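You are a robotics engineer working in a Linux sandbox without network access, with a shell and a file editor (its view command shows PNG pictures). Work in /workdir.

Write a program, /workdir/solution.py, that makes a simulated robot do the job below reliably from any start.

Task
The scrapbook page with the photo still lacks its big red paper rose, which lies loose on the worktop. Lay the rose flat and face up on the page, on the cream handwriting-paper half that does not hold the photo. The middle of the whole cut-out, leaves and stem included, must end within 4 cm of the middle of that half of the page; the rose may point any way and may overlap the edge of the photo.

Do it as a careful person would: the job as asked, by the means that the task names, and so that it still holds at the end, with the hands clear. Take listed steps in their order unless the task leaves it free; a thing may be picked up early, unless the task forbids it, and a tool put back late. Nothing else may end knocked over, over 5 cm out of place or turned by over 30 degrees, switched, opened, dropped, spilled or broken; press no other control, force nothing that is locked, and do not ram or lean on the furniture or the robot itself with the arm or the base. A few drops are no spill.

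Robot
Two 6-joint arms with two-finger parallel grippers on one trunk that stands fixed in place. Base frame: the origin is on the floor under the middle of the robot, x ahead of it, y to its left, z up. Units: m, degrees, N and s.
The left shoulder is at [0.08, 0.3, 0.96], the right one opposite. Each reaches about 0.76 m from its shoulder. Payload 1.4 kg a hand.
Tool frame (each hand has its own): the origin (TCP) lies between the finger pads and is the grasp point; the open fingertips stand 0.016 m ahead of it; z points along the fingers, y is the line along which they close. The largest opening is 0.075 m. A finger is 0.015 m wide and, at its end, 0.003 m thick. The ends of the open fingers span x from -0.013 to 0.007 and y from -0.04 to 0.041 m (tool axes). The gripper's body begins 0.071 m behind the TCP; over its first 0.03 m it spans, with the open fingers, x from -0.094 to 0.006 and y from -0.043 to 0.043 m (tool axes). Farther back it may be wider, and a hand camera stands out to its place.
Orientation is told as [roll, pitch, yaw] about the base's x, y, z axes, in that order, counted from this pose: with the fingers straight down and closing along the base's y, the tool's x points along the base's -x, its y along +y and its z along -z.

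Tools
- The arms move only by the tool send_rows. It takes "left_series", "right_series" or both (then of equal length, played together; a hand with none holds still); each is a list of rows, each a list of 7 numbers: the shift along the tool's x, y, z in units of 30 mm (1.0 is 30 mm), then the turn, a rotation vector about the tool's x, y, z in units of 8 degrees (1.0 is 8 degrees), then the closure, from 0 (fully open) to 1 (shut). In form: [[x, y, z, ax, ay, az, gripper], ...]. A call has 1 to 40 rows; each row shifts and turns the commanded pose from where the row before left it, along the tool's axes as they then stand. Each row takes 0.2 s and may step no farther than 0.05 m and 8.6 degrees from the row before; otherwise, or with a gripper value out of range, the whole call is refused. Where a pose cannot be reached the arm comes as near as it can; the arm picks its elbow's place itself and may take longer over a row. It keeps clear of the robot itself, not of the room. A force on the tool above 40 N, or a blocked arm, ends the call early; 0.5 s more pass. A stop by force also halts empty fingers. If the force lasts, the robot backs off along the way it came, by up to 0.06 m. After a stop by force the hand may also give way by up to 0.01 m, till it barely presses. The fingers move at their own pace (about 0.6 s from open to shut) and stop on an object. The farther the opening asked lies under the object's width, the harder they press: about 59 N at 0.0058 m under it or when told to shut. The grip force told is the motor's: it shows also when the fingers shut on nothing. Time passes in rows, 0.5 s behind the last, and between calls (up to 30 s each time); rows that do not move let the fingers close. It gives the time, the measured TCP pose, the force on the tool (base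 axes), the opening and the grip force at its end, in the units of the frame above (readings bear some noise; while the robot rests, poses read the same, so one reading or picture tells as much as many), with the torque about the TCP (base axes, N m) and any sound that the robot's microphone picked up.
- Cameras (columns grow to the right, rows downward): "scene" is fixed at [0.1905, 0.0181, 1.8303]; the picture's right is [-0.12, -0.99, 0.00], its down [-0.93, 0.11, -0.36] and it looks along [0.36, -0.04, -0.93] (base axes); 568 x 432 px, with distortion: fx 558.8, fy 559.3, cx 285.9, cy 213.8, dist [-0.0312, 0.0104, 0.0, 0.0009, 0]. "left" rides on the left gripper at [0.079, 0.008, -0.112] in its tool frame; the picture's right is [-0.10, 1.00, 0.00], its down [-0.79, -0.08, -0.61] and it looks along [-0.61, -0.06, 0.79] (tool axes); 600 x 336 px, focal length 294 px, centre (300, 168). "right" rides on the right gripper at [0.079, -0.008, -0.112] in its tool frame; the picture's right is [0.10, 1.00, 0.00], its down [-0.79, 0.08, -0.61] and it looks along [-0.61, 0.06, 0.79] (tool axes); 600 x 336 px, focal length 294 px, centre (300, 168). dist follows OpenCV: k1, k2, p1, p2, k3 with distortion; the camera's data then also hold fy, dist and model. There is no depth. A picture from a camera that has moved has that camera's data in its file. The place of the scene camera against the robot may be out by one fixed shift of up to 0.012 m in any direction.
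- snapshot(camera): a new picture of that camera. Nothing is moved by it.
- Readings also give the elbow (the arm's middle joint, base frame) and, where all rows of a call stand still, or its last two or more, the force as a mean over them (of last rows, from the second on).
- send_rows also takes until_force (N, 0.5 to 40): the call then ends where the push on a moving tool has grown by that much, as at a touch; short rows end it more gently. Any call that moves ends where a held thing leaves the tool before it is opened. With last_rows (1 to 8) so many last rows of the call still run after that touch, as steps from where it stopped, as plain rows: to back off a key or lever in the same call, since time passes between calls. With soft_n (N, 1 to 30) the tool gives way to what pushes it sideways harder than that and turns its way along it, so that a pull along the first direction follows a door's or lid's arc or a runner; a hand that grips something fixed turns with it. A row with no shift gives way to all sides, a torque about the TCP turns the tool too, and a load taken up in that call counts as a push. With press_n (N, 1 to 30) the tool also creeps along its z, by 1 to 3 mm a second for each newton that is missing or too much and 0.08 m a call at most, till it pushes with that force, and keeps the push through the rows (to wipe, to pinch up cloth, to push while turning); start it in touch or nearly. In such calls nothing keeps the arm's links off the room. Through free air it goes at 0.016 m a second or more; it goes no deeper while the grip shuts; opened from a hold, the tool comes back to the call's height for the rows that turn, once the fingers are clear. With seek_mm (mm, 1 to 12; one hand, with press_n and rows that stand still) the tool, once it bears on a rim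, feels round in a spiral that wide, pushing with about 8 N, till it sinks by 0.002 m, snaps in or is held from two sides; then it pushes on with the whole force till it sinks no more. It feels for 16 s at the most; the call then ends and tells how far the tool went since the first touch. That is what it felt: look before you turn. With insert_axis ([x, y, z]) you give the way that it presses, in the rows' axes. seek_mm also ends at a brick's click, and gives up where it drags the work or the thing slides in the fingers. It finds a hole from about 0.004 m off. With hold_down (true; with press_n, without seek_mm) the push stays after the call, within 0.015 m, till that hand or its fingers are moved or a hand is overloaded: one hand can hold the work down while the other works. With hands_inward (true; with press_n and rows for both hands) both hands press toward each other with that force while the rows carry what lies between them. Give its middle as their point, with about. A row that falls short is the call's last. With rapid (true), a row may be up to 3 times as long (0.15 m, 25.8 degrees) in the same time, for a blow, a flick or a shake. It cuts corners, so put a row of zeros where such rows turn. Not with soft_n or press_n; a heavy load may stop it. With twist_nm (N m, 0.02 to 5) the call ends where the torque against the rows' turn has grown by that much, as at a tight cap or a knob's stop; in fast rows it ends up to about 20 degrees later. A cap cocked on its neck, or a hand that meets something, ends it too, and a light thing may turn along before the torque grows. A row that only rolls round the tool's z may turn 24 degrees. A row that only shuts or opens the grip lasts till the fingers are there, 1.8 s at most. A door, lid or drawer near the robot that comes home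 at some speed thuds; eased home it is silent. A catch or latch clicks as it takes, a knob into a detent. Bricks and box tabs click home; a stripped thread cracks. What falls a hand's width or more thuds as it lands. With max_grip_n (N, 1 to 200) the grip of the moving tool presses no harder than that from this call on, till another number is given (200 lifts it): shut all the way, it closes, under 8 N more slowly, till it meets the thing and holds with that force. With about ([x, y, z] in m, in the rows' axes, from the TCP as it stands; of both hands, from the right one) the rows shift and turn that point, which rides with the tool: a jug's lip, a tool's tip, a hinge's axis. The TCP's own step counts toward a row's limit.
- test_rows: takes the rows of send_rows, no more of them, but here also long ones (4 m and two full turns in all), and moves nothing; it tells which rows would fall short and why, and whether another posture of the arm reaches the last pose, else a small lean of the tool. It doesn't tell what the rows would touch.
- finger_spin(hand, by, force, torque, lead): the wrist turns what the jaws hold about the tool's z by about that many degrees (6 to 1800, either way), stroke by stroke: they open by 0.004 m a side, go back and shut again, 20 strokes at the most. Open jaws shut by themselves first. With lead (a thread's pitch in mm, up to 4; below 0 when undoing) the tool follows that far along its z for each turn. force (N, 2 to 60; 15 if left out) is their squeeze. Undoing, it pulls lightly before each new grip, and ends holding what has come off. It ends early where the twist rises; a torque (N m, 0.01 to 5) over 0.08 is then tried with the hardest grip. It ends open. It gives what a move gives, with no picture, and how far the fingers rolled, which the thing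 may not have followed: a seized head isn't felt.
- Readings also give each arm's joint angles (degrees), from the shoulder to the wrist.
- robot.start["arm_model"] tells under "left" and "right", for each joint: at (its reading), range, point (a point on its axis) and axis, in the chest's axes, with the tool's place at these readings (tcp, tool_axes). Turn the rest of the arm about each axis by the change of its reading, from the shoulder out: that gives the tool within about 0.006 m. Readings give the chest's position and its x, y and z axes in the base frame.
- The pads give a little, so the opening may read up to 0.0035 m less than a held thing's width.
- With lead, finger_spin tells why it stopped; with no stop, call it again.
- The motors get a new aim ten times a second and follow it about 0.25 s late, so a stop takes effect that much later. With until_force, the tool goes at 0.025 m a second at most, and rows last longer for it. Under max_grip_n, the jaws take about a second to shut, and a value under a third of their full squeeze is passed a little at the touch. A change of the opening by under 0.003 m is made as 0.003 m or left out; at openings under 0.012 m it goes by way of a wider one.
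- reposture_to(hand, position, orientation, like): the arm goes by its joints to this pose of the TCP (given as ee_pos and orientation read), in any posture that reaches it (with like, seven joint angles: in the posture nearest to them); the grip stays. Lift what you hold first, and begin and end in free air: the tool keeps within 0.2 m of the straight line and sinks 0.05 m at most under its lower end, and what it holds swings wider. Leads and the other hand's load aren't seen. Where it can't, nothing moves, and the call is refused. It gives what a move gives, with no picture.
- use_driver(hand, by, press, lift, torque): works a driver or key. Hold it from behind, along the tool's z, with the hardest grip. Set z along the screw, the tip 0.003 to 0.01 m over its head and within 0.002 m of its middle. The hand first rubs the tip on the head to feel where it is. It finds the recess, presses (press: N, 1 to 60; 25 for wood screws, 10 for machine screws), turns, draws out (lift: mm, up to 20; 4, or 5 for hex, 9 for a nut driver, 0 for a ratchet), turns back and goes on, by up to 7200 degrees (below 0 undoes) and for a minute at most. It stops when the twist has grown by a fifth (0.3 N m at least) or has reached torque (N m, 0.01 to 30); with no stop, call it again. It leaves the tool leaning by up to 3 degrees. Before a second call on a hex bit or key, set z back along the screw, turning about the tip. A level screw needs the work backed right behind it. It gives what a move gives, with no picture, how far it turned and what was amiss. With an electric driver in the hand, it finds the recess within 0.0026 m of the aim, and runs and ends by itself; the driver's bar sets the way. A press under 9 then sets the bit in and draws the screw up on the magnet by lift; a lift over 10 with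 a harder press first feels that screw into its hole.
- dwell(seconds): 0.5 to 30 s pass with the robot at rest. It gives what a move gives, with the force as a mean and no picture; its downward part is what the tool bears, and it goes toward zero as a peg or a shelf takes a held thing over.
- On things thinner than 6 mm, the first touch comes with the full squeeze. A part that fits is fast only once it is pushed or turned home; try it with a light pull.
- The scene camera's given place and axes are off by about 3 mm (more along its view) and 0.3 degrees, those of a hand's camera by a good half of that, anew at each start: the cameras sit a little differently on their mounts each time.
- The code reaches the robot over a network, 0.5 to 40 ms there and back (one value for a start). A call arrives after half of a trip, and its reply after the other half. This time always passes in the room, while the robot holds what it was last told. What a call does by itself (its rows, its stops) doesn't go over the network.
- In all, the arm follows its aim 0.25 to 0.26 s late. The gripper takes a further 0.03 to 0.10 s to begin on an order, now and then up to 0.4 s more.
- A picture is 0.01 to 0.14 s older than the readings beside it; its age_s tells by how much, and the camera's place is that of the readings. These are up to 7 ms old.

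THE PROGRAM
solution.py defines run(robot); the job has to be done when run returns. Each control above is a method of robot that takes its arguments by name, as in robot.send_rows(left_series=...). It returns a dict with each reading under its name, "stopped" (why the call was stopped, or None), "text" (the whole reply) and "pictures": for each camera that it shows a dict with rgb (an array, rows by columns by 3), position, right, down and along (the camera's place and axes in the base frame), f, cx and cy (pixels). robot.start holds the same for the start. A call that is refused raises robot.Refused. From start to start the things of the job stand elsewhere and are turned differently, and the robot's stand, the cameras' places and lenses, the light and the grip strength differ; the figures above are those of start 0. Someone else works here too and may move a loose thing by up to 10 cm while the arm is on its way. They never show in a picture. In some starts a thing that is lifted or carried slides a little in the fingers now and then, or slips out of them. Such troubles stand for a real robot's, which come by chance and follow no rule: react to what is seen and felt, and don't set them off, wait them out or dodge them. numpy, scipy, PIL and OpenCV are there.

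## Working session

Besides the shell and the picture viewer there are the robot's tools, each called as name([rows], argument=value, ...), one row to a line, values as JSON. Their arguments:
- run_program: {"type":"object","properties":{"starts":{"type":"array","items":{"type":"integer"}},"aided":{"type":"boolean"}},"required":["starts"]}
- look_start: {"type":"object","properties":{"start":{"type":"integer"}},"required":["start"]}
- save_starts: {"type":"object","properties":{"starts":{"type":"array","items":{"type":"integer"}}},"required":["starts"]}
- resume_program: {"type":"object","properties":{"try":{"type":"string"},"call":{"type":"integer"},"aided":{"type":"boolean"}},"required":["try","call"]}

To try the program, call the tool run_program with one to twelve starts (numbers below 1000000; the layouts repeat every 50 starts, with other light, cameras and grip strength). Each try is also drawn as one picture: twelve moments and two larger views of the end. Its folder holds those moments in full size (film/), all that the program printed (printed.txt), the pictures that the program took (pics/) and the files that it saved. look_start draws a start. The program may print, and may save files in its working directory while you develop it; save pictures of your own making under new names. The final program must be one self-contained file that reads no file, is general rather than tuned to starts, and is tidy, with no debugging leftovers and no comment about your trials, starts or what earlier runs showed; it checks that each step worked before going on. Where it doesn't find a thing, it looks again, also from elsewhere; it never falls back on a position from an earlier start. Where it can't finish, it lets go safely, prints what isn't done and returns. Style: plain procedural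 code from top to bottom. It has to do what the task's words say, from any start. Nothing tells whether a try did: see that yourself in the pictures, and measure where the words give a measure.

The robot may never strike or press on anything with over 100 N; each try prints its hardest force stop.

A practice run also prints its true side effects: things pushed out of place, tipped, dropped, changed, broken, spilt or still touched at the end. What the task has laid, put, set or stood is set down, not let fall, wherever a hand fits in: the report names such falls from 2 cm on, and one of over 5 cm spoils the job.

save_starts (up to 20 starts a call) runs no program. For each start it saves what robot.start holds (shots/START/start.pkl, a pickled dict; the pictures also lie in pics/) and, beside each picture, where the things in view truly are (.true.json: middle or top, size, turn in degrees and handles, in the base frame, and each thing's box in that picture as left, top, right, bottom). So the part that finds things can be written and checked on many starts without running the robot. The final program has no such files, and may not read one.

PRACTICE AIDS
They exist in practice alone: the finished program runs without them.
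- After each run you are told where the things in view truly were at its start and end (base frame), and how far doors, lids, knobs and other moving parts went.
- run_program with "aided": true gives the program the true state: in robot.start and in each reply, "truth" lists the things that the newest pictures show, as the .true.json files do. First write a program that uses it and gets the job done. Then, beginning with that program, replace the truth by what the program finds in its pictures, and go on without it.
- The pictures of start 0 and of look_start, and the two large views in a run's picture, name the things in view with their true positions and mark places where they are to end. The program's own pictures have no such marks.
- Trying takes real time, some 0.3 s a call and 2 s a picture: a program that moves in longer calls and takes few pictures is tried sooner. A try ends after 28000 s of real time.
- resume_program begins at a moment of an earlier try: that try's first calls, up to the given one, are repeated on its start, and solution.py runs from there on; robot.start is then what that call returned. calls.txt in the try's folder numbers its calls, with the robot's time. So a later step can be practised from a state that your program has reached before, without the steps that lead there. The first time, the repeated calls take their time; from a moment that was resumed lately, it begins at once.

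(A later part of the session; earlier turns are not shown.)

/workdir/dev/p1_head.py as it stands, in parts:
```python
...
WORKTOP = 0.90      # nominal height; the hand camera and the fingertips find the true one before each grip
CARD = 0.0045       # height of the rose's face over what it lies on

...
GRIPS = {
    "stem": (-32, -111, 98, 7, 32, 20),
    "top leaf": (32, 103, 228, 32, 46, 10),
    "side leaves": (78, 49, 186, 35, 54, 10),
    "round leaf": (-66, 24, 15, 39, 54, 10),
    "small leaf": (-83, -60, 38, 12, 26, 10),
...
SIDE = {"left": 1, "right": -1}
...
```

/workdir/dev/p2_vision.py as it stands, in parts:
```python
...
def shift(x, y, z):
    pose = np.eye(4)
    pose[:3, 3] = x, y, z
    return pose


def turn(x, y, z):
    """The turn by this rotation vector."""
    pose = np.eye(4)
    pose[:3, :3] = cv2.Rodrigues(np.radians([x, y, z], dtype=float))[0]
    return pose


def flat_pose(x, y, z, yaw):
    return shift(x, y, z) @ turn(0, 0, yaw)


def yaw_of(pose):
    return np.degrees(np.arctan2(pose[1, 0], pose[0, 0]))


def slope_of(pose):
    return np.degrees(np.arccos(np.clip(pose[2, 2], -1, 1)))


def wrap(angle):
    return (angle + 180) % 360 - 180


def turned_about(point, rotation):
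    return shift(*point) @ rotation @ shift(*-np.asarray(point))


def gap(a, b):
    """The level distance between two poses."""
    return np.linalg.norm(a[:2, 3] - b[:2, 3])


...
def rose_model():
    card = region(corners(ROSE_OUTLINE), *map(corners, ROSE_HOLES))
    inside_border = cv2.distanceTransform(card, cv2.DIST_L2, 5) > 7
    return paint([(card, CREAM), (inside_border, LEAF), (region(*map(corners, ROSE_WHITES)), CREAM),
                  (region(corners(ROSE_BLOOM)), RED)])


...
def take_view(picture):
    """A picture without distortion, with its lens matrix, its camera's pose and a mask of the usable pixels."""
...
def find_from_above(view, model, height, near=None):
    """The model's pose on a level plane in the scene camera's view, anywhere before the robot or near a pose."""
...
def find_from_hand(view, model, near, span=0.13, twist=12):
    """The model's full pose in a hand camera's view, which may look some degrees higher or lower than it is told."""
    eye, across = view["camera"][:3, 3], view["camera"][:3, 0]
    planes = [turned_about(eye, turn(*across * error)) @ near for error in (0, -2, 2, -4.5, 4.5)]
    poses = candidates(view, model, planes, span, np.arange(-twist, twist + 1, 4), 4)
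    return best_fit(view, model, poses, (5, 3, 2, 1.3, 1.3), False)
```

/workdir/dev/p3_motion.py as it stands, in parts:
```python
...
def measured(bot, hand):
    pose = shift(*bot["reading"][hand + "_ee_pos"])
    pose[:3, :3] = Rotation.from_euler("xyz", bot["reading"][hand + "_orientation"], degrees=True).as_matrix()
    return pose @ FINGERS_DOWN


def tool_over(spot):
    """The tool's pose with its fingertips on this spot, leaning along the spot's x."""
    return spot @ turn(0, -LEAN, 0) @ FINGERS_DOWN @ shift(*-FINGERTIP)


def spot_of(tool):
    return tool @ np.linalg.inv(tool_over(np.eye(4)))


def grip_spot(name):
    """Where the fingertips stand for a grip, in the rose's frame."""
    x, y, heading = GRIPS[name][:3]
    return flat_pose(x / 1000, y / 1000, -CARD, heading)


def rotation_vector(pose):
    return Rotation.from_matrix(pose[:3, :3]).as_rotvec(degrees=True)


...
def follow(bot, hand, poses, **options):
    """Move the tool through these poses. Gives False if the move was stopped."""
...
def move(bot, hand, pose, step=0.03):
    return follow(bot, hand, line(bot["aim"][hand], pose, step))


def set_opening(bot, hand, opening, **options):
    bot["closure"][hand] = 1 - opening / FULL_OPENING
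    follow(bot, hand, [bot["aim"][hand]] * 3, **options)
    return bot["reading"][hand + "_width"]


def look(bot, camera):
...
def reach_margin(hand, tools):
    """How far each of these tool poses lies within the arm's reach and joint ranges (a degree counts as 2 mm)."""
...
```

View /workdir/dev/v.png

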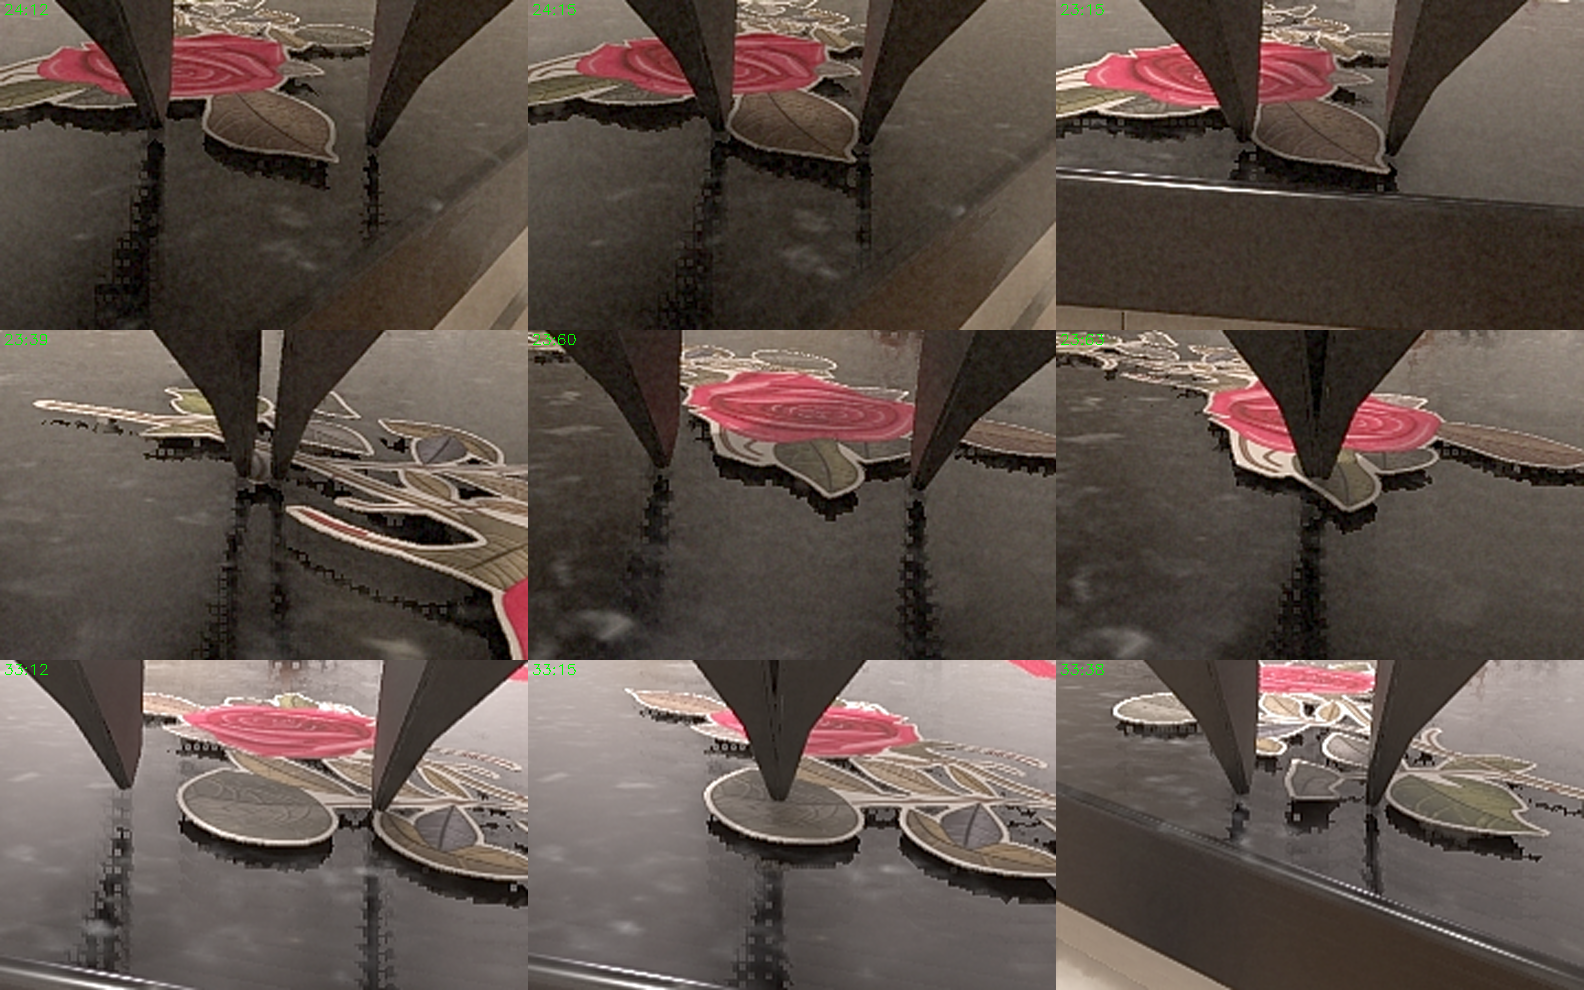

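```bash
cd /workdir/dev; export OMP_NUM_THREADS=1 OPENBLAS_NUM_THREADS=1; sed -i 's/^FINGERTIP = .*/FINGERTIP = np.array([0.007, 0, 0.0167])/; s/^CARD = 0.0045 /CARD = 0.004  /' p1_head.py
cat > p0_dev.py <<'E'
LOG=[]
def NOTE(*a): LOG.append(tuple(np.round(a,2).tolist()))
def SAY(*a):
    with open('log.txt','a') as f: print(*[np.round(x,1) if isinstance(x,(np.ndarray,float,np.floating)) else x for x in a],file=f)
def TRUTH(bot):
    t=[x for x in bot['reading'].get('truth',[]) if x['name']=='paper rose']
    return ' '.join(f"T{x['centre']} {x['yaw']} tilt {x.get('tilt')}" for x in t)+f" t={bot['reading'].get('clock')}"
E
cat > ex2.py <<'E'
def tip_in(bot,hand,spot):
    D=np.linalg.inv(spot)@spot_of(measured(bot,hand)); return np.r_[D[:3,3]*1000,rotation_vector(D)]
def see(bot,hand,near,G,tag,span=0.13,twist=12):
    LOG.clear(); r=find_from_hand(look(bot,hand),bot['rose'],near,span,twist)
    if r is not None: SAY('  ',tag,'tip',tip_in(bot,hand,r@G),'slope',slope_of(r),LOG[-1],TRUTH(bot))
    else: SAY('  ',tag,'NOT FOUND',LOG,TRUTH(bot))
    return r
def land(bot,hand,rose,Gf):
    G=Gf(rose)
    move(bot,hand,tool_over(rose@G@shift(-0.03,0,0.06)))
    r=see(bot,hand,rose,G,'high')
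    for i in range(5):
        if r is None: return None
        rose=r
        move(bot,hand,tool_over(rose@G@shift(0,0,0.008)),0.015)
        r=see(bot,hand,rose,G,'low',0.08,8)
        if r is not None and gap(r,rose)<0.005: break
    rose=r; spot=rose@G
    e=tip_in(bot,hand,spot)/1000; a=np.linalg.inv(spot)@spot_of(bot['aim'][hand])
    off=(a[:2,3]-e[:2])*0.7
    for z in (-0.006,-0.009):
        move(bot,hand,tool_over(spot@shift(*off,z)),0.005); SAY('   z',z*1000,tip_in(bot,hand,spot),bot['reading'][hand+'_ft_force'])
    return rose
def try_grip(bot,hand,name,rose):
    G=grip_spot(name); x,y,hd,w,op,force=GRIPS[name]; bot['closure'][hand]=1-op/75
    rose=land(bot,hand,rose,lambda r:G); spot=rose@G
    w=set_opening(bot,hand,0,max_grip_n=force); SAY('   closed',w*1000,bot['reading'][hand+'_gripper_force'],tip_in(bot,hand,spot))
    see(bot,hand,rose,G,'closed',0.06,32)
    base=measured(bot,hand); lift=0.003 if name!='stem' else 0.02
    move(bot,hand,shift(0,0,lift)@base,0.005)
    turnby=float(np.clip(wrap(-yaw_of(spot)),-50,50)); turnby=turnby if abs(turnby)>25 else 35.
    M=lambda f:shift(f*np.clip(0.54-rose[0,3],-0.04,0.02),f*(-0.33-rose[1,3])*0.5,0)@turned_about(rose[:3,3],turn(0,0,f*turnby))
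    ok=follow(bot,hand,[shift(0,0,lift)@M(f)@base for f in np.linspace(0,1,16)[1:]])
    rose=M(1)@rose; SAY('   moved',ok,bot['reading'][hand+'_width']*1000,'expect',rose[:3,3]*1000,yaw_of(rose))
    see(bot,hand,shift(0,0,lift)@rose,G,'moved',0.06,32)
    move(bot,hand,shift(0,0,-0.003)@M(1)@base,0.005)
    set_opening(bot,hand,op/1000,max_grip_n=200)
    move(bot,hand,tool_over(rose@G@shift(-0.03,0,0.06)))
    r=see(bot,hand,rose,G,'after',0.1,32)
    return rose if r is None else r
NOTCH={'a':(10,90,-10),'b':(43,86,170),'c':(-25,-96,175),'d':(-41,-108,10)}
def try_push(bot,hand,n,rose,angle):
    x,y,d=NOTCH[n]; p=np.array([x,y])/1000; f=np.array([np.cos(np.radians(d)),np.sin(np.radians(d))]); c=np.array([-0.0085,0.0115])
    r=p-c; w=(r[0]*f[1]-r[1]*f[0])/0.07**2; pivot=c+np.array([-f[1],f[0]])/w
    bot['closure'][hand]=1.0
    Gf=lambda ro:flat_pose(*(p-0.012*f),-CARD,-yaw_of(ro))
    G=Gf(rose); rose=land(bot,hand,rose,Gf); spot=rose@G; z=tip_in(bot,hand,spot)[2]/1000-0.005
    M=lambda a:turned_about([*pivot,0],turn(0,0,a*np.sign(w)))
    pts=[(rose@shift(*(p-k*f),-CARD+z))[:3,3] for k in (0.012,0.006)]+[(rose@M(a)@shift(*p,-CARD+z))[:3,3] for a in np.arange(0,angle+1,3)]
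    R=tool_over(spot); 
    ok=follow(bot,hand,[shift(*(q-spot[:3,3]))@R for q in pts])
    rose=rose@M(angle); SAY('   pushed',ok,'expect',rose[:3,3]*1000,yaw_of(rose),bot['reading'][hand+'_ft_force'],'aim-meas',(bot['aim'][hand]-measured(bot,hand))[:3,3]*1000)
    G=flat_pose(*p,-CARD,-yaw_of(rose)); see(bot,hand,rose,G,'pushed',0.08,32)
    move(bot,hand,tool_over(rose@G@shift(*(-0.0*f),0.03)),0.01)
    move(bot,hand,tool_over(rose@G@shift(-0.06,0,0.07)))
    r=see(bot,hand,rose,G,'after',0.1,32)
    return rose if r is None else r
GRIPS.update({'sepal':(7.5,-26,70,6,20,10),'sepal-f':(7.5,-26,250,6,20,10),'thorn-f':(-13,-47.5,20,6,22,10)})
PLAN={76:['top leaf','sepal-f','thorn'],130:['top leaf','side leaves'],-9:['round leaf','thorn-f','small leaf'],-105:['stem','sepal','stem'],89:[('a',60),('b',80),('b',40)],-84:[('c',50),('d',70)]}
def run(robot):
    bot={'robot':robot,'reading':robot.start,'closure':{'left':0.,'right':0.},'rose':rose_model()}
    bot['aim']={h:measured(bot,h) for h in SIDE}
    rose=find_from_above(take_view(robot.start['pictures']['scene']),bot['rose'],WORKTOP+CARD)
    move(bot,'right',shift(0,0,0.09)@bot['aim']['right'])
    for name in PLAN[min(PLAN,key=lambda k:abs(wrap(k-yaw_of(rose))))]:
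        rose=flat_pose(rose[0,3],rose[1,3],WORKTOP+CARD,yaw_of(rose)); SAY('DO',name)
        if name in GRIPS:
            if reach_margin('right',tool_over(rose@grip_spot(name)@shift(0,0,0.02)))>0: rose=try_grip(bot,'right',name,rose)
        else: rose=try_push(bot,'right',name[0],rose,name[1])
E
cat p1_head.py p0_dev.py p2_vision.py p3_motion.py ex2.py > ../solution.py
```

```text
(no output)
```

run_program(starts=[27,35,8,24], aided=true)

```text
start 27: the program ran to its end; ended at 66 s after 46 calls; force stops 0; side effects: none; picture: runs/008_start27/film.png
truly, at the start (base frame, m): paper rose middle [0.522, -0.312, 0.903], turned -105.0 degrees; scrapbook page middle [0.57, 0.05, 0.9], turned -90.0 degrees; park photo middle [0.522, 0.008, 0.901], turned -90.0 degrees; foam square middle [0.683, 0.319, 0.901], turned -90.0 degrees; foam square middle [0.683, 0.331, 0.901], turned -90.0 degrees; foam square middle [0.683, 0.343, 0.901], turned -90.0 degrees; foam square middle [0.683, 0.356, 0.901], turned -90.0 degrees; foam square middle [0.695, 0.306, 0.901], turned -90.0 degrees; foam square middle [0.695, 0.294, 0.901], turned -90.0 degrees; foam square middle [0.695, 0.319, 0.901], turned -90.0 degrees; foam square middle [0.695, 0.281, 0.901], turned -90.0 degrees; foam square middle [0.695, 0.331, 0.901], turned -90.0 degrees; foam square middle [0.695, 0.343, 0.901], turned -90.0 degrees; foam square middle [0.695, 0.356, 0.901], turned -90.0 degrees; foam square middle [0.708, 0.306, 0.901], turned -90.0 degrees; foam square middle [0.708, 0.294, 0.901], turned -90.0 degrees
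truly, at the end (base frame, m): paper rose middle [0.531, -0.339, 0.903], turned -40.0 degrees; scrapbook page middle [0.57, 0.05, 0.9], turned -90.0 degrees; park photo middle [0.522, 0.008, 0.901], turned -90.0 degrees; foam square middle [0.683, 0.319, 0.901], turned -90.0 degrees; foam square middle [0.683, 0.331, 0.901], turned -90.0 degrees; foam square middle [0.683, 0.343, 0.901], turned -90.0 degrees; foam square middle [0.683, 0.356, 0.901], turned -90.0 degrees; foam square middle [0.695, 0.306, 0.901], turned -90.0 degrees; foam square middle [0.695, 0.294, 0.901], turned -90.0 degrees; foam square middle [0.695, 0.319, 0.901], turned -90.0 degrees; foam square middle [0.695, 0.281, 0.901], turned -90.0 degrees; foam square middle [0.695, 0.331, 0.901], turned -90.0 degrees; foam square middle [0.695, 0.343, 0.901], turned -90.0 degrees; foam square middle [0.695, 0.356, 0.901], turned -90.0 degrees; foam square middle [0.708, 0.306, 0.901], turned -90.0 degrees; foam square middle [0.708, 0.294, 0.901], turned -90.0 degrees
truly, parts that move: top middle drawer unit drawer slides from 0 (shut) to 475 (open) mm: 0 at the start, 0 to 0 on the way, 0 at the end; top right drawer unit drawer slides from 0 (shut) to 475 (open) mm: 0 at the start, 0 to 0 on the way, 0 at the end

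start 35: the program crashed; ended at 26 s after 18 calls; force stops 0; side effects: none; picture: runs/008_start35/film.png
truly, at the start (base frame, m): paper rose middle [0.522, -0.287, 0.903], turned 89.0 degrees; scrapbook page middle [0.57, 0.0, 0.9], turned -90.0 degrees; park photo middle [0.522, -0.042, 0.901], turned -90.0 degrees; foam square middle [0.683, 0.293, 0.901], turned -90.0 degrees; foam square middle [0.683, 0.306, 0.901], turned -90.0 degrees; foam square middle [0.683, 0.281, 0.901], turned -90.0 degrees; foam square middle [0.683, 0.269, 0.901], turned -90.0 degrees; foam square middle [0.695, 0.293, 0.901], turned -90.0 degrees; foam square middle [0.695, 0.306, 0.901], turned -90.0 degrees; foam square middle [0.695, 0.281, 0.901], turned -90.0 degrees; foam square middle [0.695, 0.269, 0.901], turned -90.0 degrees; foam square middle [0.695, 0.256, 0.901], turned -90.0 degrees; foam square middle [0.695, 0.244, 0.901], turned -90.0 degrees; foam square middle [0.695, 0.231, 0.901], turned -90.0 degrees; foam square middle [0.708, 0.293, 0.901], turned -90.0 degrees; foam square middle [0.708, 0.306, 0.901], turned -90.0 degrees
truly, at the end (base frame, m): paper rose middle [0.543, -0.338, 0.903], turned 98.0 degrees; scrapbook page middle [0.57, 0.0, 0.9], turned -90.0 degrees; park photo middle [0.522, -0.042, 0.901], turned -90.0 degrees; top middle drawer unit drawer middle [0.627, 0.0, 0.779], slid to 0.0 (shut 0.0, open 0.475); foam square middle [0.683, 0.293, 0.901], turned -90.0 degrees; foam square middle [0.683, 0.306, 0.901], turned -90.0 degrees; foam square middle [0.683, 0.281, 0.901], turned -90.0 degrees; foam square middle [0.683, 0.269, 0.901], turned -90.0 degrees; foam square middle [0.695, 0.293, 0.901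], turned -90.0 degrees; foam square middle [0.695, 0.306, 0.901], turned -90.0 degrees; foam square middle [0.695, 0.281, 0.901], turned -90.0 degrees; foam square middle [0.695, 0.269, 0.901], turned -90.0 degrees; foam square middle [0.695, 0.256, 0.901], turned -90.0 degrees; foam square middle [0.695, 0.244, 0.901], turned -90.0 degrees; foam square middle [0.695, 0.231, 0.901], turned -90.0 degrees; foam square middle [0.708, 0.293, 0.901], turned -90.0 degrees
truly, parts that move: top middle drawer unit drawer slides from 0 (shut) to 475 (open) mm: 0 at the start, 0 to 0 on the way, 0 at the end; top right drawer unit drawer slides from 0 (shut) to 475 (open) mm: 0 at the start, 0 to 0 on the way, 0 at the end; second middle drawer unit drawer slides from 0 (shut) to 475 (open) mm: 0 at the start, 0 to 0 on the way, 0 at the end
Traceback (most recent call last):
  File "solution.py", line 456, in run
    else: rose=try_push(bot,'right',name[0],rose,name[1])
               ~~~~~~~~^^^^^^^^^^^^^^^^^^^^^^^^^^^^^^^^^^
  File "solution.py", line 434, in try_push
    G=Gf(rose); rose=land(bot,hand,rose,Gf); spot=rose@G; z=tip_in(bot,hand,spot)[2]/1000-0.005
                                                  ~~~~^~
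ValueError: matmul: Input operand 0 does not have enough dimensions (has 0, gufunc core with signature (n?,k),(k,m?)->(n?,m?) requires 1)

start 8: the program ran to its end; ended at 32 s after 23 calls; force stops 0; side effects: none; picture: runs/008_start8/film.png
truly, at the start (base frame, m): paper rose middle [0.559, -0.33, 0.903], turned -84.0 degrees; scrapbook page middle [0.57, 0.05, 0.9], turned -90.0 degrees; park photo middle [0.522, 0.008, 0.901], turned -90.0 degrees; top middle drawer unit drawer middle [0.627, 0.05, 0.779], slid to 0.0 (shut 0.0, open 0.475); top right drawer unit drawer middle [0.627, -0.55, 0.779], slid to 0.0 (shut 0.0, open 0.475)
truly, at the end (base frame, m): paper rose middle [0.579, -0.32, 0.903], turned -86.0 degrees; scrapbook page middle [0.57, 0.05, 0.9], turned -90.0 degrees; park photo middle [0.522, 0.008, 0.901], turned -90.0 degrees; red border strip middle [0.86, -0.45, 0.9], turned -88.0 degrees; cream border strip middle [0.866, -0.502, 0.9], turned -91.0 degrees; black border strip middle [0.856, -0.554, 0.9], turned -88.0 degrees; top middle drawer unit drawer middle [0.627, 0.05, 0.779], slid to 0.0 (shut 0.0, open 0.475); grey border strip middle [0.863, -0.606, 0.9], turned -86.0 degrees
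truly, parts that move: top middle drawer unit drawer slides from 0 (shut) to 475 (open) mm: 0 at the start, 0 to 0 on the way, 0 at the end; top right drawer unit drawer slides from 0 (shut) to 475 (open) mm: 0 at the start, 0 to 0 on the way, 0 at the end; second middle drawer unit drawer slides from 0 (shut) to 475 (open) mm: 0 at the start, 0 to 0 on the way, 0 at the end

start 24: the program ran to its end; ended at 74 s after 50 calls; force stops 0; side effects: none; picture: runs/008_start24/film.png
truly, at the start (base frame, m): paper rose middle [0.527, -0.261, 0.903], turned 76.0 degrees; scrapbook page middle [0.57, 0.1, 0.9], turned -90.0 degrees; park photo middle [0.522, 0.058, 0.901], turned -90.0 degrees; foam square middle [0.683, 0.369, 0.901], turned -90.0 degrees; foam square middle [0.683, 0.381, 0.901], turned -90.0 degrees; foam square middle [0.683, 0.393, 0.901], turned -90.0 degrees; foam square middle [0.695, 0.331, 0.901], turned -90.0 degrees; top middle drawer unit drawer middle [0.627, 0.1, 0.779], slid to 0.0 (shut 0.0, open 0.475); top right drawer unit drawer middle [0.627, -0.5, 0.779], slid to 0.0 (shut 0.0, open 0.475); foam square middle [0.695, 0.344, 0.901], turned -90.0 degrees; foam square middle [0.683, 0.406, 0.901], turned -90.0 degrees; foam square middle [0.695, 0.356, 0.901], turned -90.0 degrees; foam square middle [0.695, 0.369, 0.901], turned -90.0 degrees; foam square middle [0.695, 0.381, 0.901], turned -90.0 degrees; foam square middle [0.695, 0.393, 0.901], turned -90.0 degrees; foam square middle [0.708, 0.307, 0.901], turned -90.0 degrees
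truly, at the end (base frame, m): paper rose middle [0.512, -0.249, 0.903], turned 162.0 degrees; scrapbook page middle [0.57, 0.1, 0.9], turned -90.0 degrees; park photo middle [0.522, 0.058, 0.901], turned -90.0 degrees; red border strip middle [0.86, -0.4, 0.9], turned -88.0 degrees; foam square middle [0.683, 0.369, 0.901], turned -90.0 degrees; foam square middle [0.683, 0.381, 0.901], turned -90.0 degrees; foam square middle [0.683, 0.393, 0.901], turned -90.0 degrees; foam square middle [0.695, 0.331, 0.901], turned -90.0 degrees; top middle drawer unit drawer middle [0.627, 0.1, 0.779], slid to 0.0 (shut 0.0, open 0.475); foam square middle [0.695, 0.344, 0.901], turned -90.0 degrees; foam square middle [0.683, 0.406, 0.901], turned -90.0 degrees; foam square middle [0.695, 0.356, 0.901], turned -90.0 degrees; foam square middle [0.695, 0.369, 0.901], turned -90.0 degrees; foam square middle [0.695, 0.381, 0.901], turned -90.0 degrees; foam square middle [0.695, 0.393, 0.901], turned -90.0 degrees; foam square middle [0.708, 0.307, 0.901], turned -90.0 degrees
truly, parts that move: top middle drawer unit drawer slides from 0 (shut) to 475 (open) mm: 0 at the start, 0 to 0 on the way, 0 at the end; top right drawer unit drawer slides from 0 (shut) to 475 (open) mm: 0 at the start, 0 to 0 on the way, 0 at the end; second middle drawer unit drawer slides from 0 (shut) to 475 (open) mm: 0 at the start, 0 to 0 on the way, 0 at the end
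A move was stopped: stopped in row 11 (right hand): the held thing left the tool; the commanded pose is now the measured one
```

```bash
cd /workdir/runs; for s in 27 35 8 24; do echo == $s; grep -vE "^ +(high|z -6)" $(ls -d *_start$s | tail -1)/log.txt | tr -s ' '; done
```

```text
== 27
DO stem
 low tip [-1.9 1.1 12.9 -0.1 -0.1 0.2] slope 1.4 (0.75, 0.65) T[0.522, -0.312, 0.903] -105.0 tilt 0 t=6.2
 z -9.0 [ 0.6 1.2 -0.1 0.1 -0.5 0.3] [-0.6, 1.9, 7.2]
 closed 6.7 40.0 [ 2.9 1.2 -0.2 0.6 -1.2 0.2]
 closed tip [-3.5 1.7 -2.4 -0.1 -1.7 3.2] slope 2.3 (0.81, 0.57) T[0.52, -0.316, 0.903] -107.0 tilt 0 t=11.4
 moved True 6.7 expect [ 540. -324.5 897.6] -72.8
 moved tip [ 4.9 1.9 -0.5 0.1 -0.9 2.4] slope 1.8 (0.82, 0.59) T[0.535, -0.326, 0.922] -73.0 tilt 1 t=17.4
 after tip [-17.2 -0.8 55.1 -0.4 -0. 2.3] slope 2.3 (0.73, 0.92) T[0.526, -0.329, 0.903] -73.0 tilt 0 t=22.4
DO sepal
 low tip [-4.3 -0.5 8.3 -0.5 1.1 -0.1] slope 1.5 (0.33, 0.67) T[0.526, -0.329, 0.903] -73.0 tilt 0 t=27.0
 z -9.0 [ 7.1 -0.6 3.8 -0.4 -1.4 -0.2] [0.9, -0.4, 4.0]
 closed 0.0 40.2 [ 9.4 1.9 3.6 0.4 -2. 0.2]
 closed tip [ 9.7 2.7 4. 0.4 -2.1 0.2] slope 1.5 (0.32, 0.69) T[0.526, -0.329, 0.903] -73.0 tilt 0 t=32.6
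 moved True 0.0 expect [ 540. -329.6 901.2] -40.0
 moved tip [31.7 -1.9 7.8 -0.5 -2.4 34.4] slope 2.5 (0.22, 0.62) T[0.526, -0.329, 0.903] -73.0 tilt 0 t=39.5
 after tip [ 1.8 -22.7 53.7 -0.3 -0. 35. ] slope 2.5 (0.66, 0.93) T[0.526, -0.329, 0.903] -73.0 tilt 0 t=45.0
DO stem
 low tip [-1.1 0.9 10.7 -0.1 -0.6 0.2] slope 2.1 (0.72, 0.64) T[0.526, -0.329, 0.903] -73.0 tilt 0 t=49.5
 z -9.0 [ 0.7 -0.1 -0.2 -0.2 -0.7 0.1] [-2.6, -2.5, 6.6]
 closed 7.0 17.4 [ 1.3 1. -0.2 -0. -0.9 -0.1]
 closed tip [ 2.7 1.8 -0.3 -0.3 -0.9 -0.3] slope 2.3 (0.77, 0.55) T[0.526, -0.329, 0.903] -73.0 tilt 0 t=54.8
 moved True 6.9 expect [ 540. -330.3 896.9] -40.1
 moved tip [ 3.6 1.5 -0.5 -0.5 -0.6 1.5] slope 2.3 (0.81, 0.57) T[0.537, -0.331, 0.92] -39.0 tilt 1 t=60.8
 after tip [-15.9 -2.1 58.4 -1. 0.2 2.2] slope 2.7 (0.75, 0.93) T[0.531, -0.339, 0.903] -40.0 tilt 0 t=65.8
== 35
DO ('a', 60)
 low tip [-15.2 64.4 9.4 -0.3 -0.2 -0.5] slope 5.1 (0.71, 0.89) T[0.538, -0.345, 0.903] 90.0 tilt 0 t=6.3
 low tip [-13.2 7.4 1. -0.4 0.5 -8.6] slope 5.4 (0.76, 0.52) T[0.543, -0.338, 0.903] 98.0 tilt 0 t=8.4
 low tip [-1.1 -0.1 8.7 -0.6 -0.8 -0.1] slope 5.9 (0.75, 0.71) T[0.543, -0.338, 0.903] 98.0 tilt 0 t=10.3
 z -9.0 [ 1.3 -0.3 0.7 -0.4 -0.7 0.1] [-5.1, 1.3, 3.6]
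 pushed True expect [ 582.5 -308.5 888.4] 34.3 [-4.6, -1.8, -1.8] aim-meas [ 1. 1.8 -1.4]
 pushed tip [-116.7 91.9 -23. 4.5 -7.5 -6.2] slope 10.1 (0.42, 0.96) T[0.543, -0.338, 0.903] 98.0 tilt 0 t=17.9
 after NOT FOUND [(0.13, 0.98), (0.12, 1.0), (0.16, 1.0), (0.17, 0.97)] T[0.543, -0.338, 0.903] 98.0 tilt 0 t=22.3
DO ('b', 80)
== 8
DO ('c', 50)
 low tip [-3.5 -0.9 10.7 0.1 -0.2 -0.1] slope 2.1 (0.75, 0.57) T[0.559, -0.33, 0.903] -84.0 tilt 0 t=6.2
 z -9.0 [ 1.2 -1.5 0.7 -0. -0.7 -0.2] [-0.3, -0.7, 6.1]
 pushed True expect [ 577.8 -279.4 891.4] -133.7 [-16.6, -12.1, 11.5] aim-meas [42.7 68.6 -8.5]
 pushed tip [-56.7 6.4 9.9 -11. 9.3 -32.9] slope 3.6 (0.63, 0.45) T[0.562, -0.307, 0.903] -93.0 tilt 0 t=12.9
 after tip [ 18.1 57.2 67.1 0.1 -1. -33.3] slope 2.5 (0.75, 0.99) T[0.57, -0.295, 0.903] -101.0 tilt 0 t=16.0
DO ('d', 70)
 low tip [-5.6 -0.6 10.2 0.1 -0.6 -0.1] slope 2.2 (0.78, 0.77) T[0.57, -0.295, 0.903] -101.0 tilt 0 t=19.8
 z -9.0 [ 1.8 1.3 0.6 0.2 -1.1 -0.1] [-4.0, -1.0, 2.3]
 pushed True expect [ 621.6 -345. 891.1] -30.8 [-11.9, 5.6, 4.0] aim-meas [ 6.3 -10. -6.5]
 pushed tip [ 9.4 -51.5 0.7 3.5 -1.3 20.6] slope 4.9 (0.3, 0.83) T[0.579, -0.32, 0.903] -86.0 tilt 0 t=27.9
 after NOT FOUND [(0.35, 0.99), (0.39, 0.99), (0.32, 1.0), (0.31, 1.0)] T[0.579, -0.32, 0.903] -86.0 tilt 0 t=32.4
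== 24
DO top leaf
 low tip [ 46.8 -76.6 12.4 0.9 0.5 4.2] slope 2.4 (0.66, 0.74) T[0.569, -0.184, 0.903] 72.0 tilt 0 t=7.1
 low tip [ 6.6 -2.3 7.1 0. 0.1 -0.5] slope 2.3 (0.75, 0.65) T[0.569, -0.184, 0.903] 72.0 tilt 0 t=9.6
 low tip [ 2.6 -0.9 8.7 0.1 0.2 -0.3] slope 2.3 (0.75, 0.67) T[0.569, -0.184, 0.903] 72.0 tilt 0 t=10.8
 z -9.0 [ 0.5 2. -0.2 0.6 -0.1 -0. ] [3.3, 3.9, 4.2]
 closed 30.0 9.0 [ 0.6 0.9 -0.2 0.3 -0.2 0. ]
 closed tip [ 0.1 -0.1 -0.1 0.4 -0.3 4.8] slope 2.2 (0.75, 0.54) T[0.566, -0.192, 0.903] 67.0 tilt 0 t=15.5
 moved False 13.4 expect [ 540. -254.6 912.1] 122.2
 moved tip [ -7.8 -14.8 4. 0.3 0.5 -3.1] slope 2.7 (0.74, 0.51) T[0.563, -0.209, 0.905] 111.0 tilt 2 t=20.2
 after tip [-30.7 -67.4 58.1 2.2 -0.8 8. ] slope 1.5 (0.81, 0.76) T[0.554, -0.205, 0.903] 116.0 tilt 0 t=26.4
DO sepal-f
 low tip [ 1.4 -3.6 13.2 0.3 -0.5 -0.3] slope 1.1 (0.6, 0.63) T[0.554, -0.205, 0.903] 116.0 tilt 0 t=31.0
 z -9.0 [ 4.4 1. 4.2 0.3 -1.6 -0.1] [-2.6, -1.0, 3.0]
 closed 0.0 3.0 [ 7.2 1.1 4.5 0.3 -2.4 -0.2]
 closed tip [ 7.2 1. 4.9 0.3 -2.6 -0. ] slope 1.0 (0.08, 0.62) T[0.554, -0.205, 0.903] 116.0 tilt 0 t=35.4
 moved True 0.0 expect [ 540. -265.7 904.8] 149.4
 moved tip [-30.1 -44.5 5.7 1.7 -3.5 35.1] slope 1.3 (0.65, 0.87) T[0.554, -0.205, 0.903] 116.0 tilt 0 t=42.1
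 after tip [-65.7 -64.5 52.2 0.7 -0.8 34.6] slope 1.6 (0.72, 0.96) T[0.554, -0.205, 0.903] 116.0 tilt 0 t=48.2
DO thorn
 low tip [-3.4 3.3 4.1 -0.1 0.8 0.1] slope 2.1 (0.07, 0.59) T[0.554, -0.205, 0.903] 116.0 tilt 0 t=54.5
 z -9.0 [-1.5 2.1 -0. 0.9 -0.1 0.5] [5.6, 4.4, 4.5]
 closed 4.2 13.0 [-0.9 0.7 -0.2 0.7 -0.2 0.4]
 closed tip [-1.5 1.6 0.8 0.7 -0.4 0.8] slope 1.9 (0.17, 0.7) T[0.554, -0.205, 0.903] 116.0 tilt 0 t=60.7
 moved True 4.2 expect [ 540. -267.5 906.1] 160.0
 moved tip [-1.5 1.1 0.7 2.1 -1.3 0.8] slope 1.3 (0.17, 0.63) T[0.538, -0.268, 0.903] 160.0 tilt 0 t=67.2
 after tip [ -9.9 -17.9 53.2 1.2 -1. -0.5] slope 1.0 (0.7, 0.58) T[0.512, -0.249, 0.903] 162.0 tilt 0 t=74.2
```

```bash
cd /workdir; ls; ls dev; cat dev/p1_head.py; cat dev/p0_dev.py
```

```text
dev
pics
runs
shots
solution.py
start0
al.py
avg.py
ex1.py
ex2.py
kin.py
lib.py
mont.py
mv.py
ov.py
ov0.png
ov1.png
p0_dev.py
p1_head.py
p2_vision.py
p3_motion.py
page_avg.png
poly.py
reach.py
rects.pkl
rose_avg.png
rose_sharp.png
t_hand.py
t_reach.py
t_scene.py
v.png
"""Lay the paper rose on the free half of the scrapbook page.

The rose is a thin card on foam pads, so the fingertips can take it from above. It is carried by its stem. Where the
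stem is out of reach or points the wrong way, the rose is first drawn round on the worktop by a lightly held leaf.
Poses are 4x4 matrices in the base frame; lengths are in metres, angles in degrees.
"""
import cv2
import numpy as np
from scipy.spatial.transform import Rotation

WORKTOP = 0.90      # nominal height; the hand camera and the fingertips find the true one before each grip
CARD = 0.004        # height of the rose's face over what it lies on

# The rose's shape in mm, about the middle of the cut-out, with the bloom toward +y.
ROSE_OUTLINE = """
    35,129 39,121 46,115 49,106 46,96 39,87 35,80 46,77 50,79 59,79 67,73 70,65 80,67 89,65 95,60 87,53 79,46 82,42
    78,31 57,22 48,13 42,15 41,8 17,4 14,-11 13,-26 6,-36 2,-33 7,-22 8,-11 3,-1 -1,-3 -5,-10 -1,-22 -4,-29 -8,-27
    -8,-20 -10,-15 -18,-35 -23,-44 -24,-51 -16,-45 -8,-44 -6,-48 -13,-51 -23,-59 -28,-70 -23,-75 -20,-87 -30,-87
    -29,-103 -25,-127 -29,-130 -32,-128 -37,-106 -39,-91 -44,-83 -46,-92 -55,-100 -60,-100 -66,-110 -76,-98 -80,-86
    -77,-75 -69,-69 -61,-67 -71,-63 -80,-65 -85,-70 -95,-68 -89,-58 -71,-43 -69,-51 -70,-59 -59,-62 -61,-51 -57,-40
    -40,-30 -39,-42 -40,-54 -52,-66 -46,-70 -35,-68 -33,-55 -31,-40 -37,-22 -49,-22 -59,-24 -61,-32 -72,-38 -76,-26
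    -76,-14 -68,-4 -51,0 -50,-3 -53,-8 -44,-11 -49,-2 -56,7 -67,4 -77,7 -83,17 -81,29 -72,40 -59,45 -47,45 -39,41
    -39,38 -25,47 -23,41 -16,52 -16,65 -11,76 1,73 5,77 14,82 13,94 16,108 24,118 32,124"""
ROSE_HOLES = ("-25,28 -21,19 -31,14 -39,4 -40,-6 -44,5 -32,17", "-20,0 -17,-6 -27,-10 -33,-15 -33,-13",
              "-29,-23 -19,-19 -27,-34")
ROSE_WHITES = ("64,43 79,45 82,42 78,31 57,23 64,36", "56,58 68,65 72,64 61,59", "-55,11 -47,18 -44,4 -40,-8 -43,-10",
               "-14,12 -4,12 -10,4 -11,-4 -15,-6")
ROSE_BLOOM = """15,81 35,78 47,74 53,66 55,54 63,44 64,36 57,25 47,14 41,18 40,9 16,5 1,13 -13,13 -25,34 -15,52 -1,64
    3,74"""
DARK, CREAM, RED, LEAF, GREY = (40, 38, 36), (232, 220, 196), (215, 55, 80), (128, 110, 86), (160, 158, 156)
CANVAS = 360        # a model is a square RGBA picture of that many mm, one pixel each
CANVAS_TO_PLANE = np.array([[0.001, 0, -0.0005 * (CANVAS - 1)], [0, 0.001, -0.0005 * (CANVAS - 1)], [0, 0, 1]])
LIKE_ENOUGH, SURELY_LIKE = 0.40, 0.60

# Places to hold the rose: x and y in mm, the way the fingers lean, the width there, the opening for it (mm), force (N).
GRIPS = {
    "stem": (-32, -111, 98, 7, 32, 20),
    "top leaf": (32, 103, 228, 32, 46, 10),
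    "side leaves": (78, 49, 186, 35, 54, 10),
    "round leaf": (-66, 24, 15, 39, 54, 10),
    "small leaf": (-83, -60, 38, 12, 26, 10),
    "thorn": (-13, -47.5, 200, 6, 22, 10),
}

# The robot.
LEAN = 40           # of the fingers from the vertical: gives reach, and keeps the hand camera off the worktop
FINGERTIP = np.array([0.007, 0, 0.0167])
FULL_OPENING = 0.075
FINGER_HULL = [(x, y, z) for xs, ys, z in (((0.008, -0.006), (-0.002, 0.005), 0.019), ((0.008, -0.05), (-0.002, 0.028), -0.07))
               for x in xs for y in ys]
FINGERS_DOWN = np.diag([-1.0, 1.0, -1.0, 1.0])
SIDE = {"left": 1, "right": -1}
UPPER_ARM, FOREARM, WRIST_LINK = 0.264, 0.2523, 0.0737
WRIST_IN_TOOL = np.array([-0.0415, 0, -0.167, 1])
LOG=[]
def NOTE(*a): LOG.append(tuple(np.round(a,2).tolist()))
def SAY(*a):
    with open('log.txt','a') as f: print(*[np.round(x,1) if isinstance(x,(np.ndarray,float,np.floating)) else x for x in a],file=f)
def TRUTH(bot):
    t=[x for x in bot['reading'].get('truth',[]) if x['name']=='paper rose']
    return ' '.join(f"T{x['centre']} {x['yaw']} tilt {x.get('tilt')}" for x in t)+f" t={bot['reading'].get('clock')}"
```

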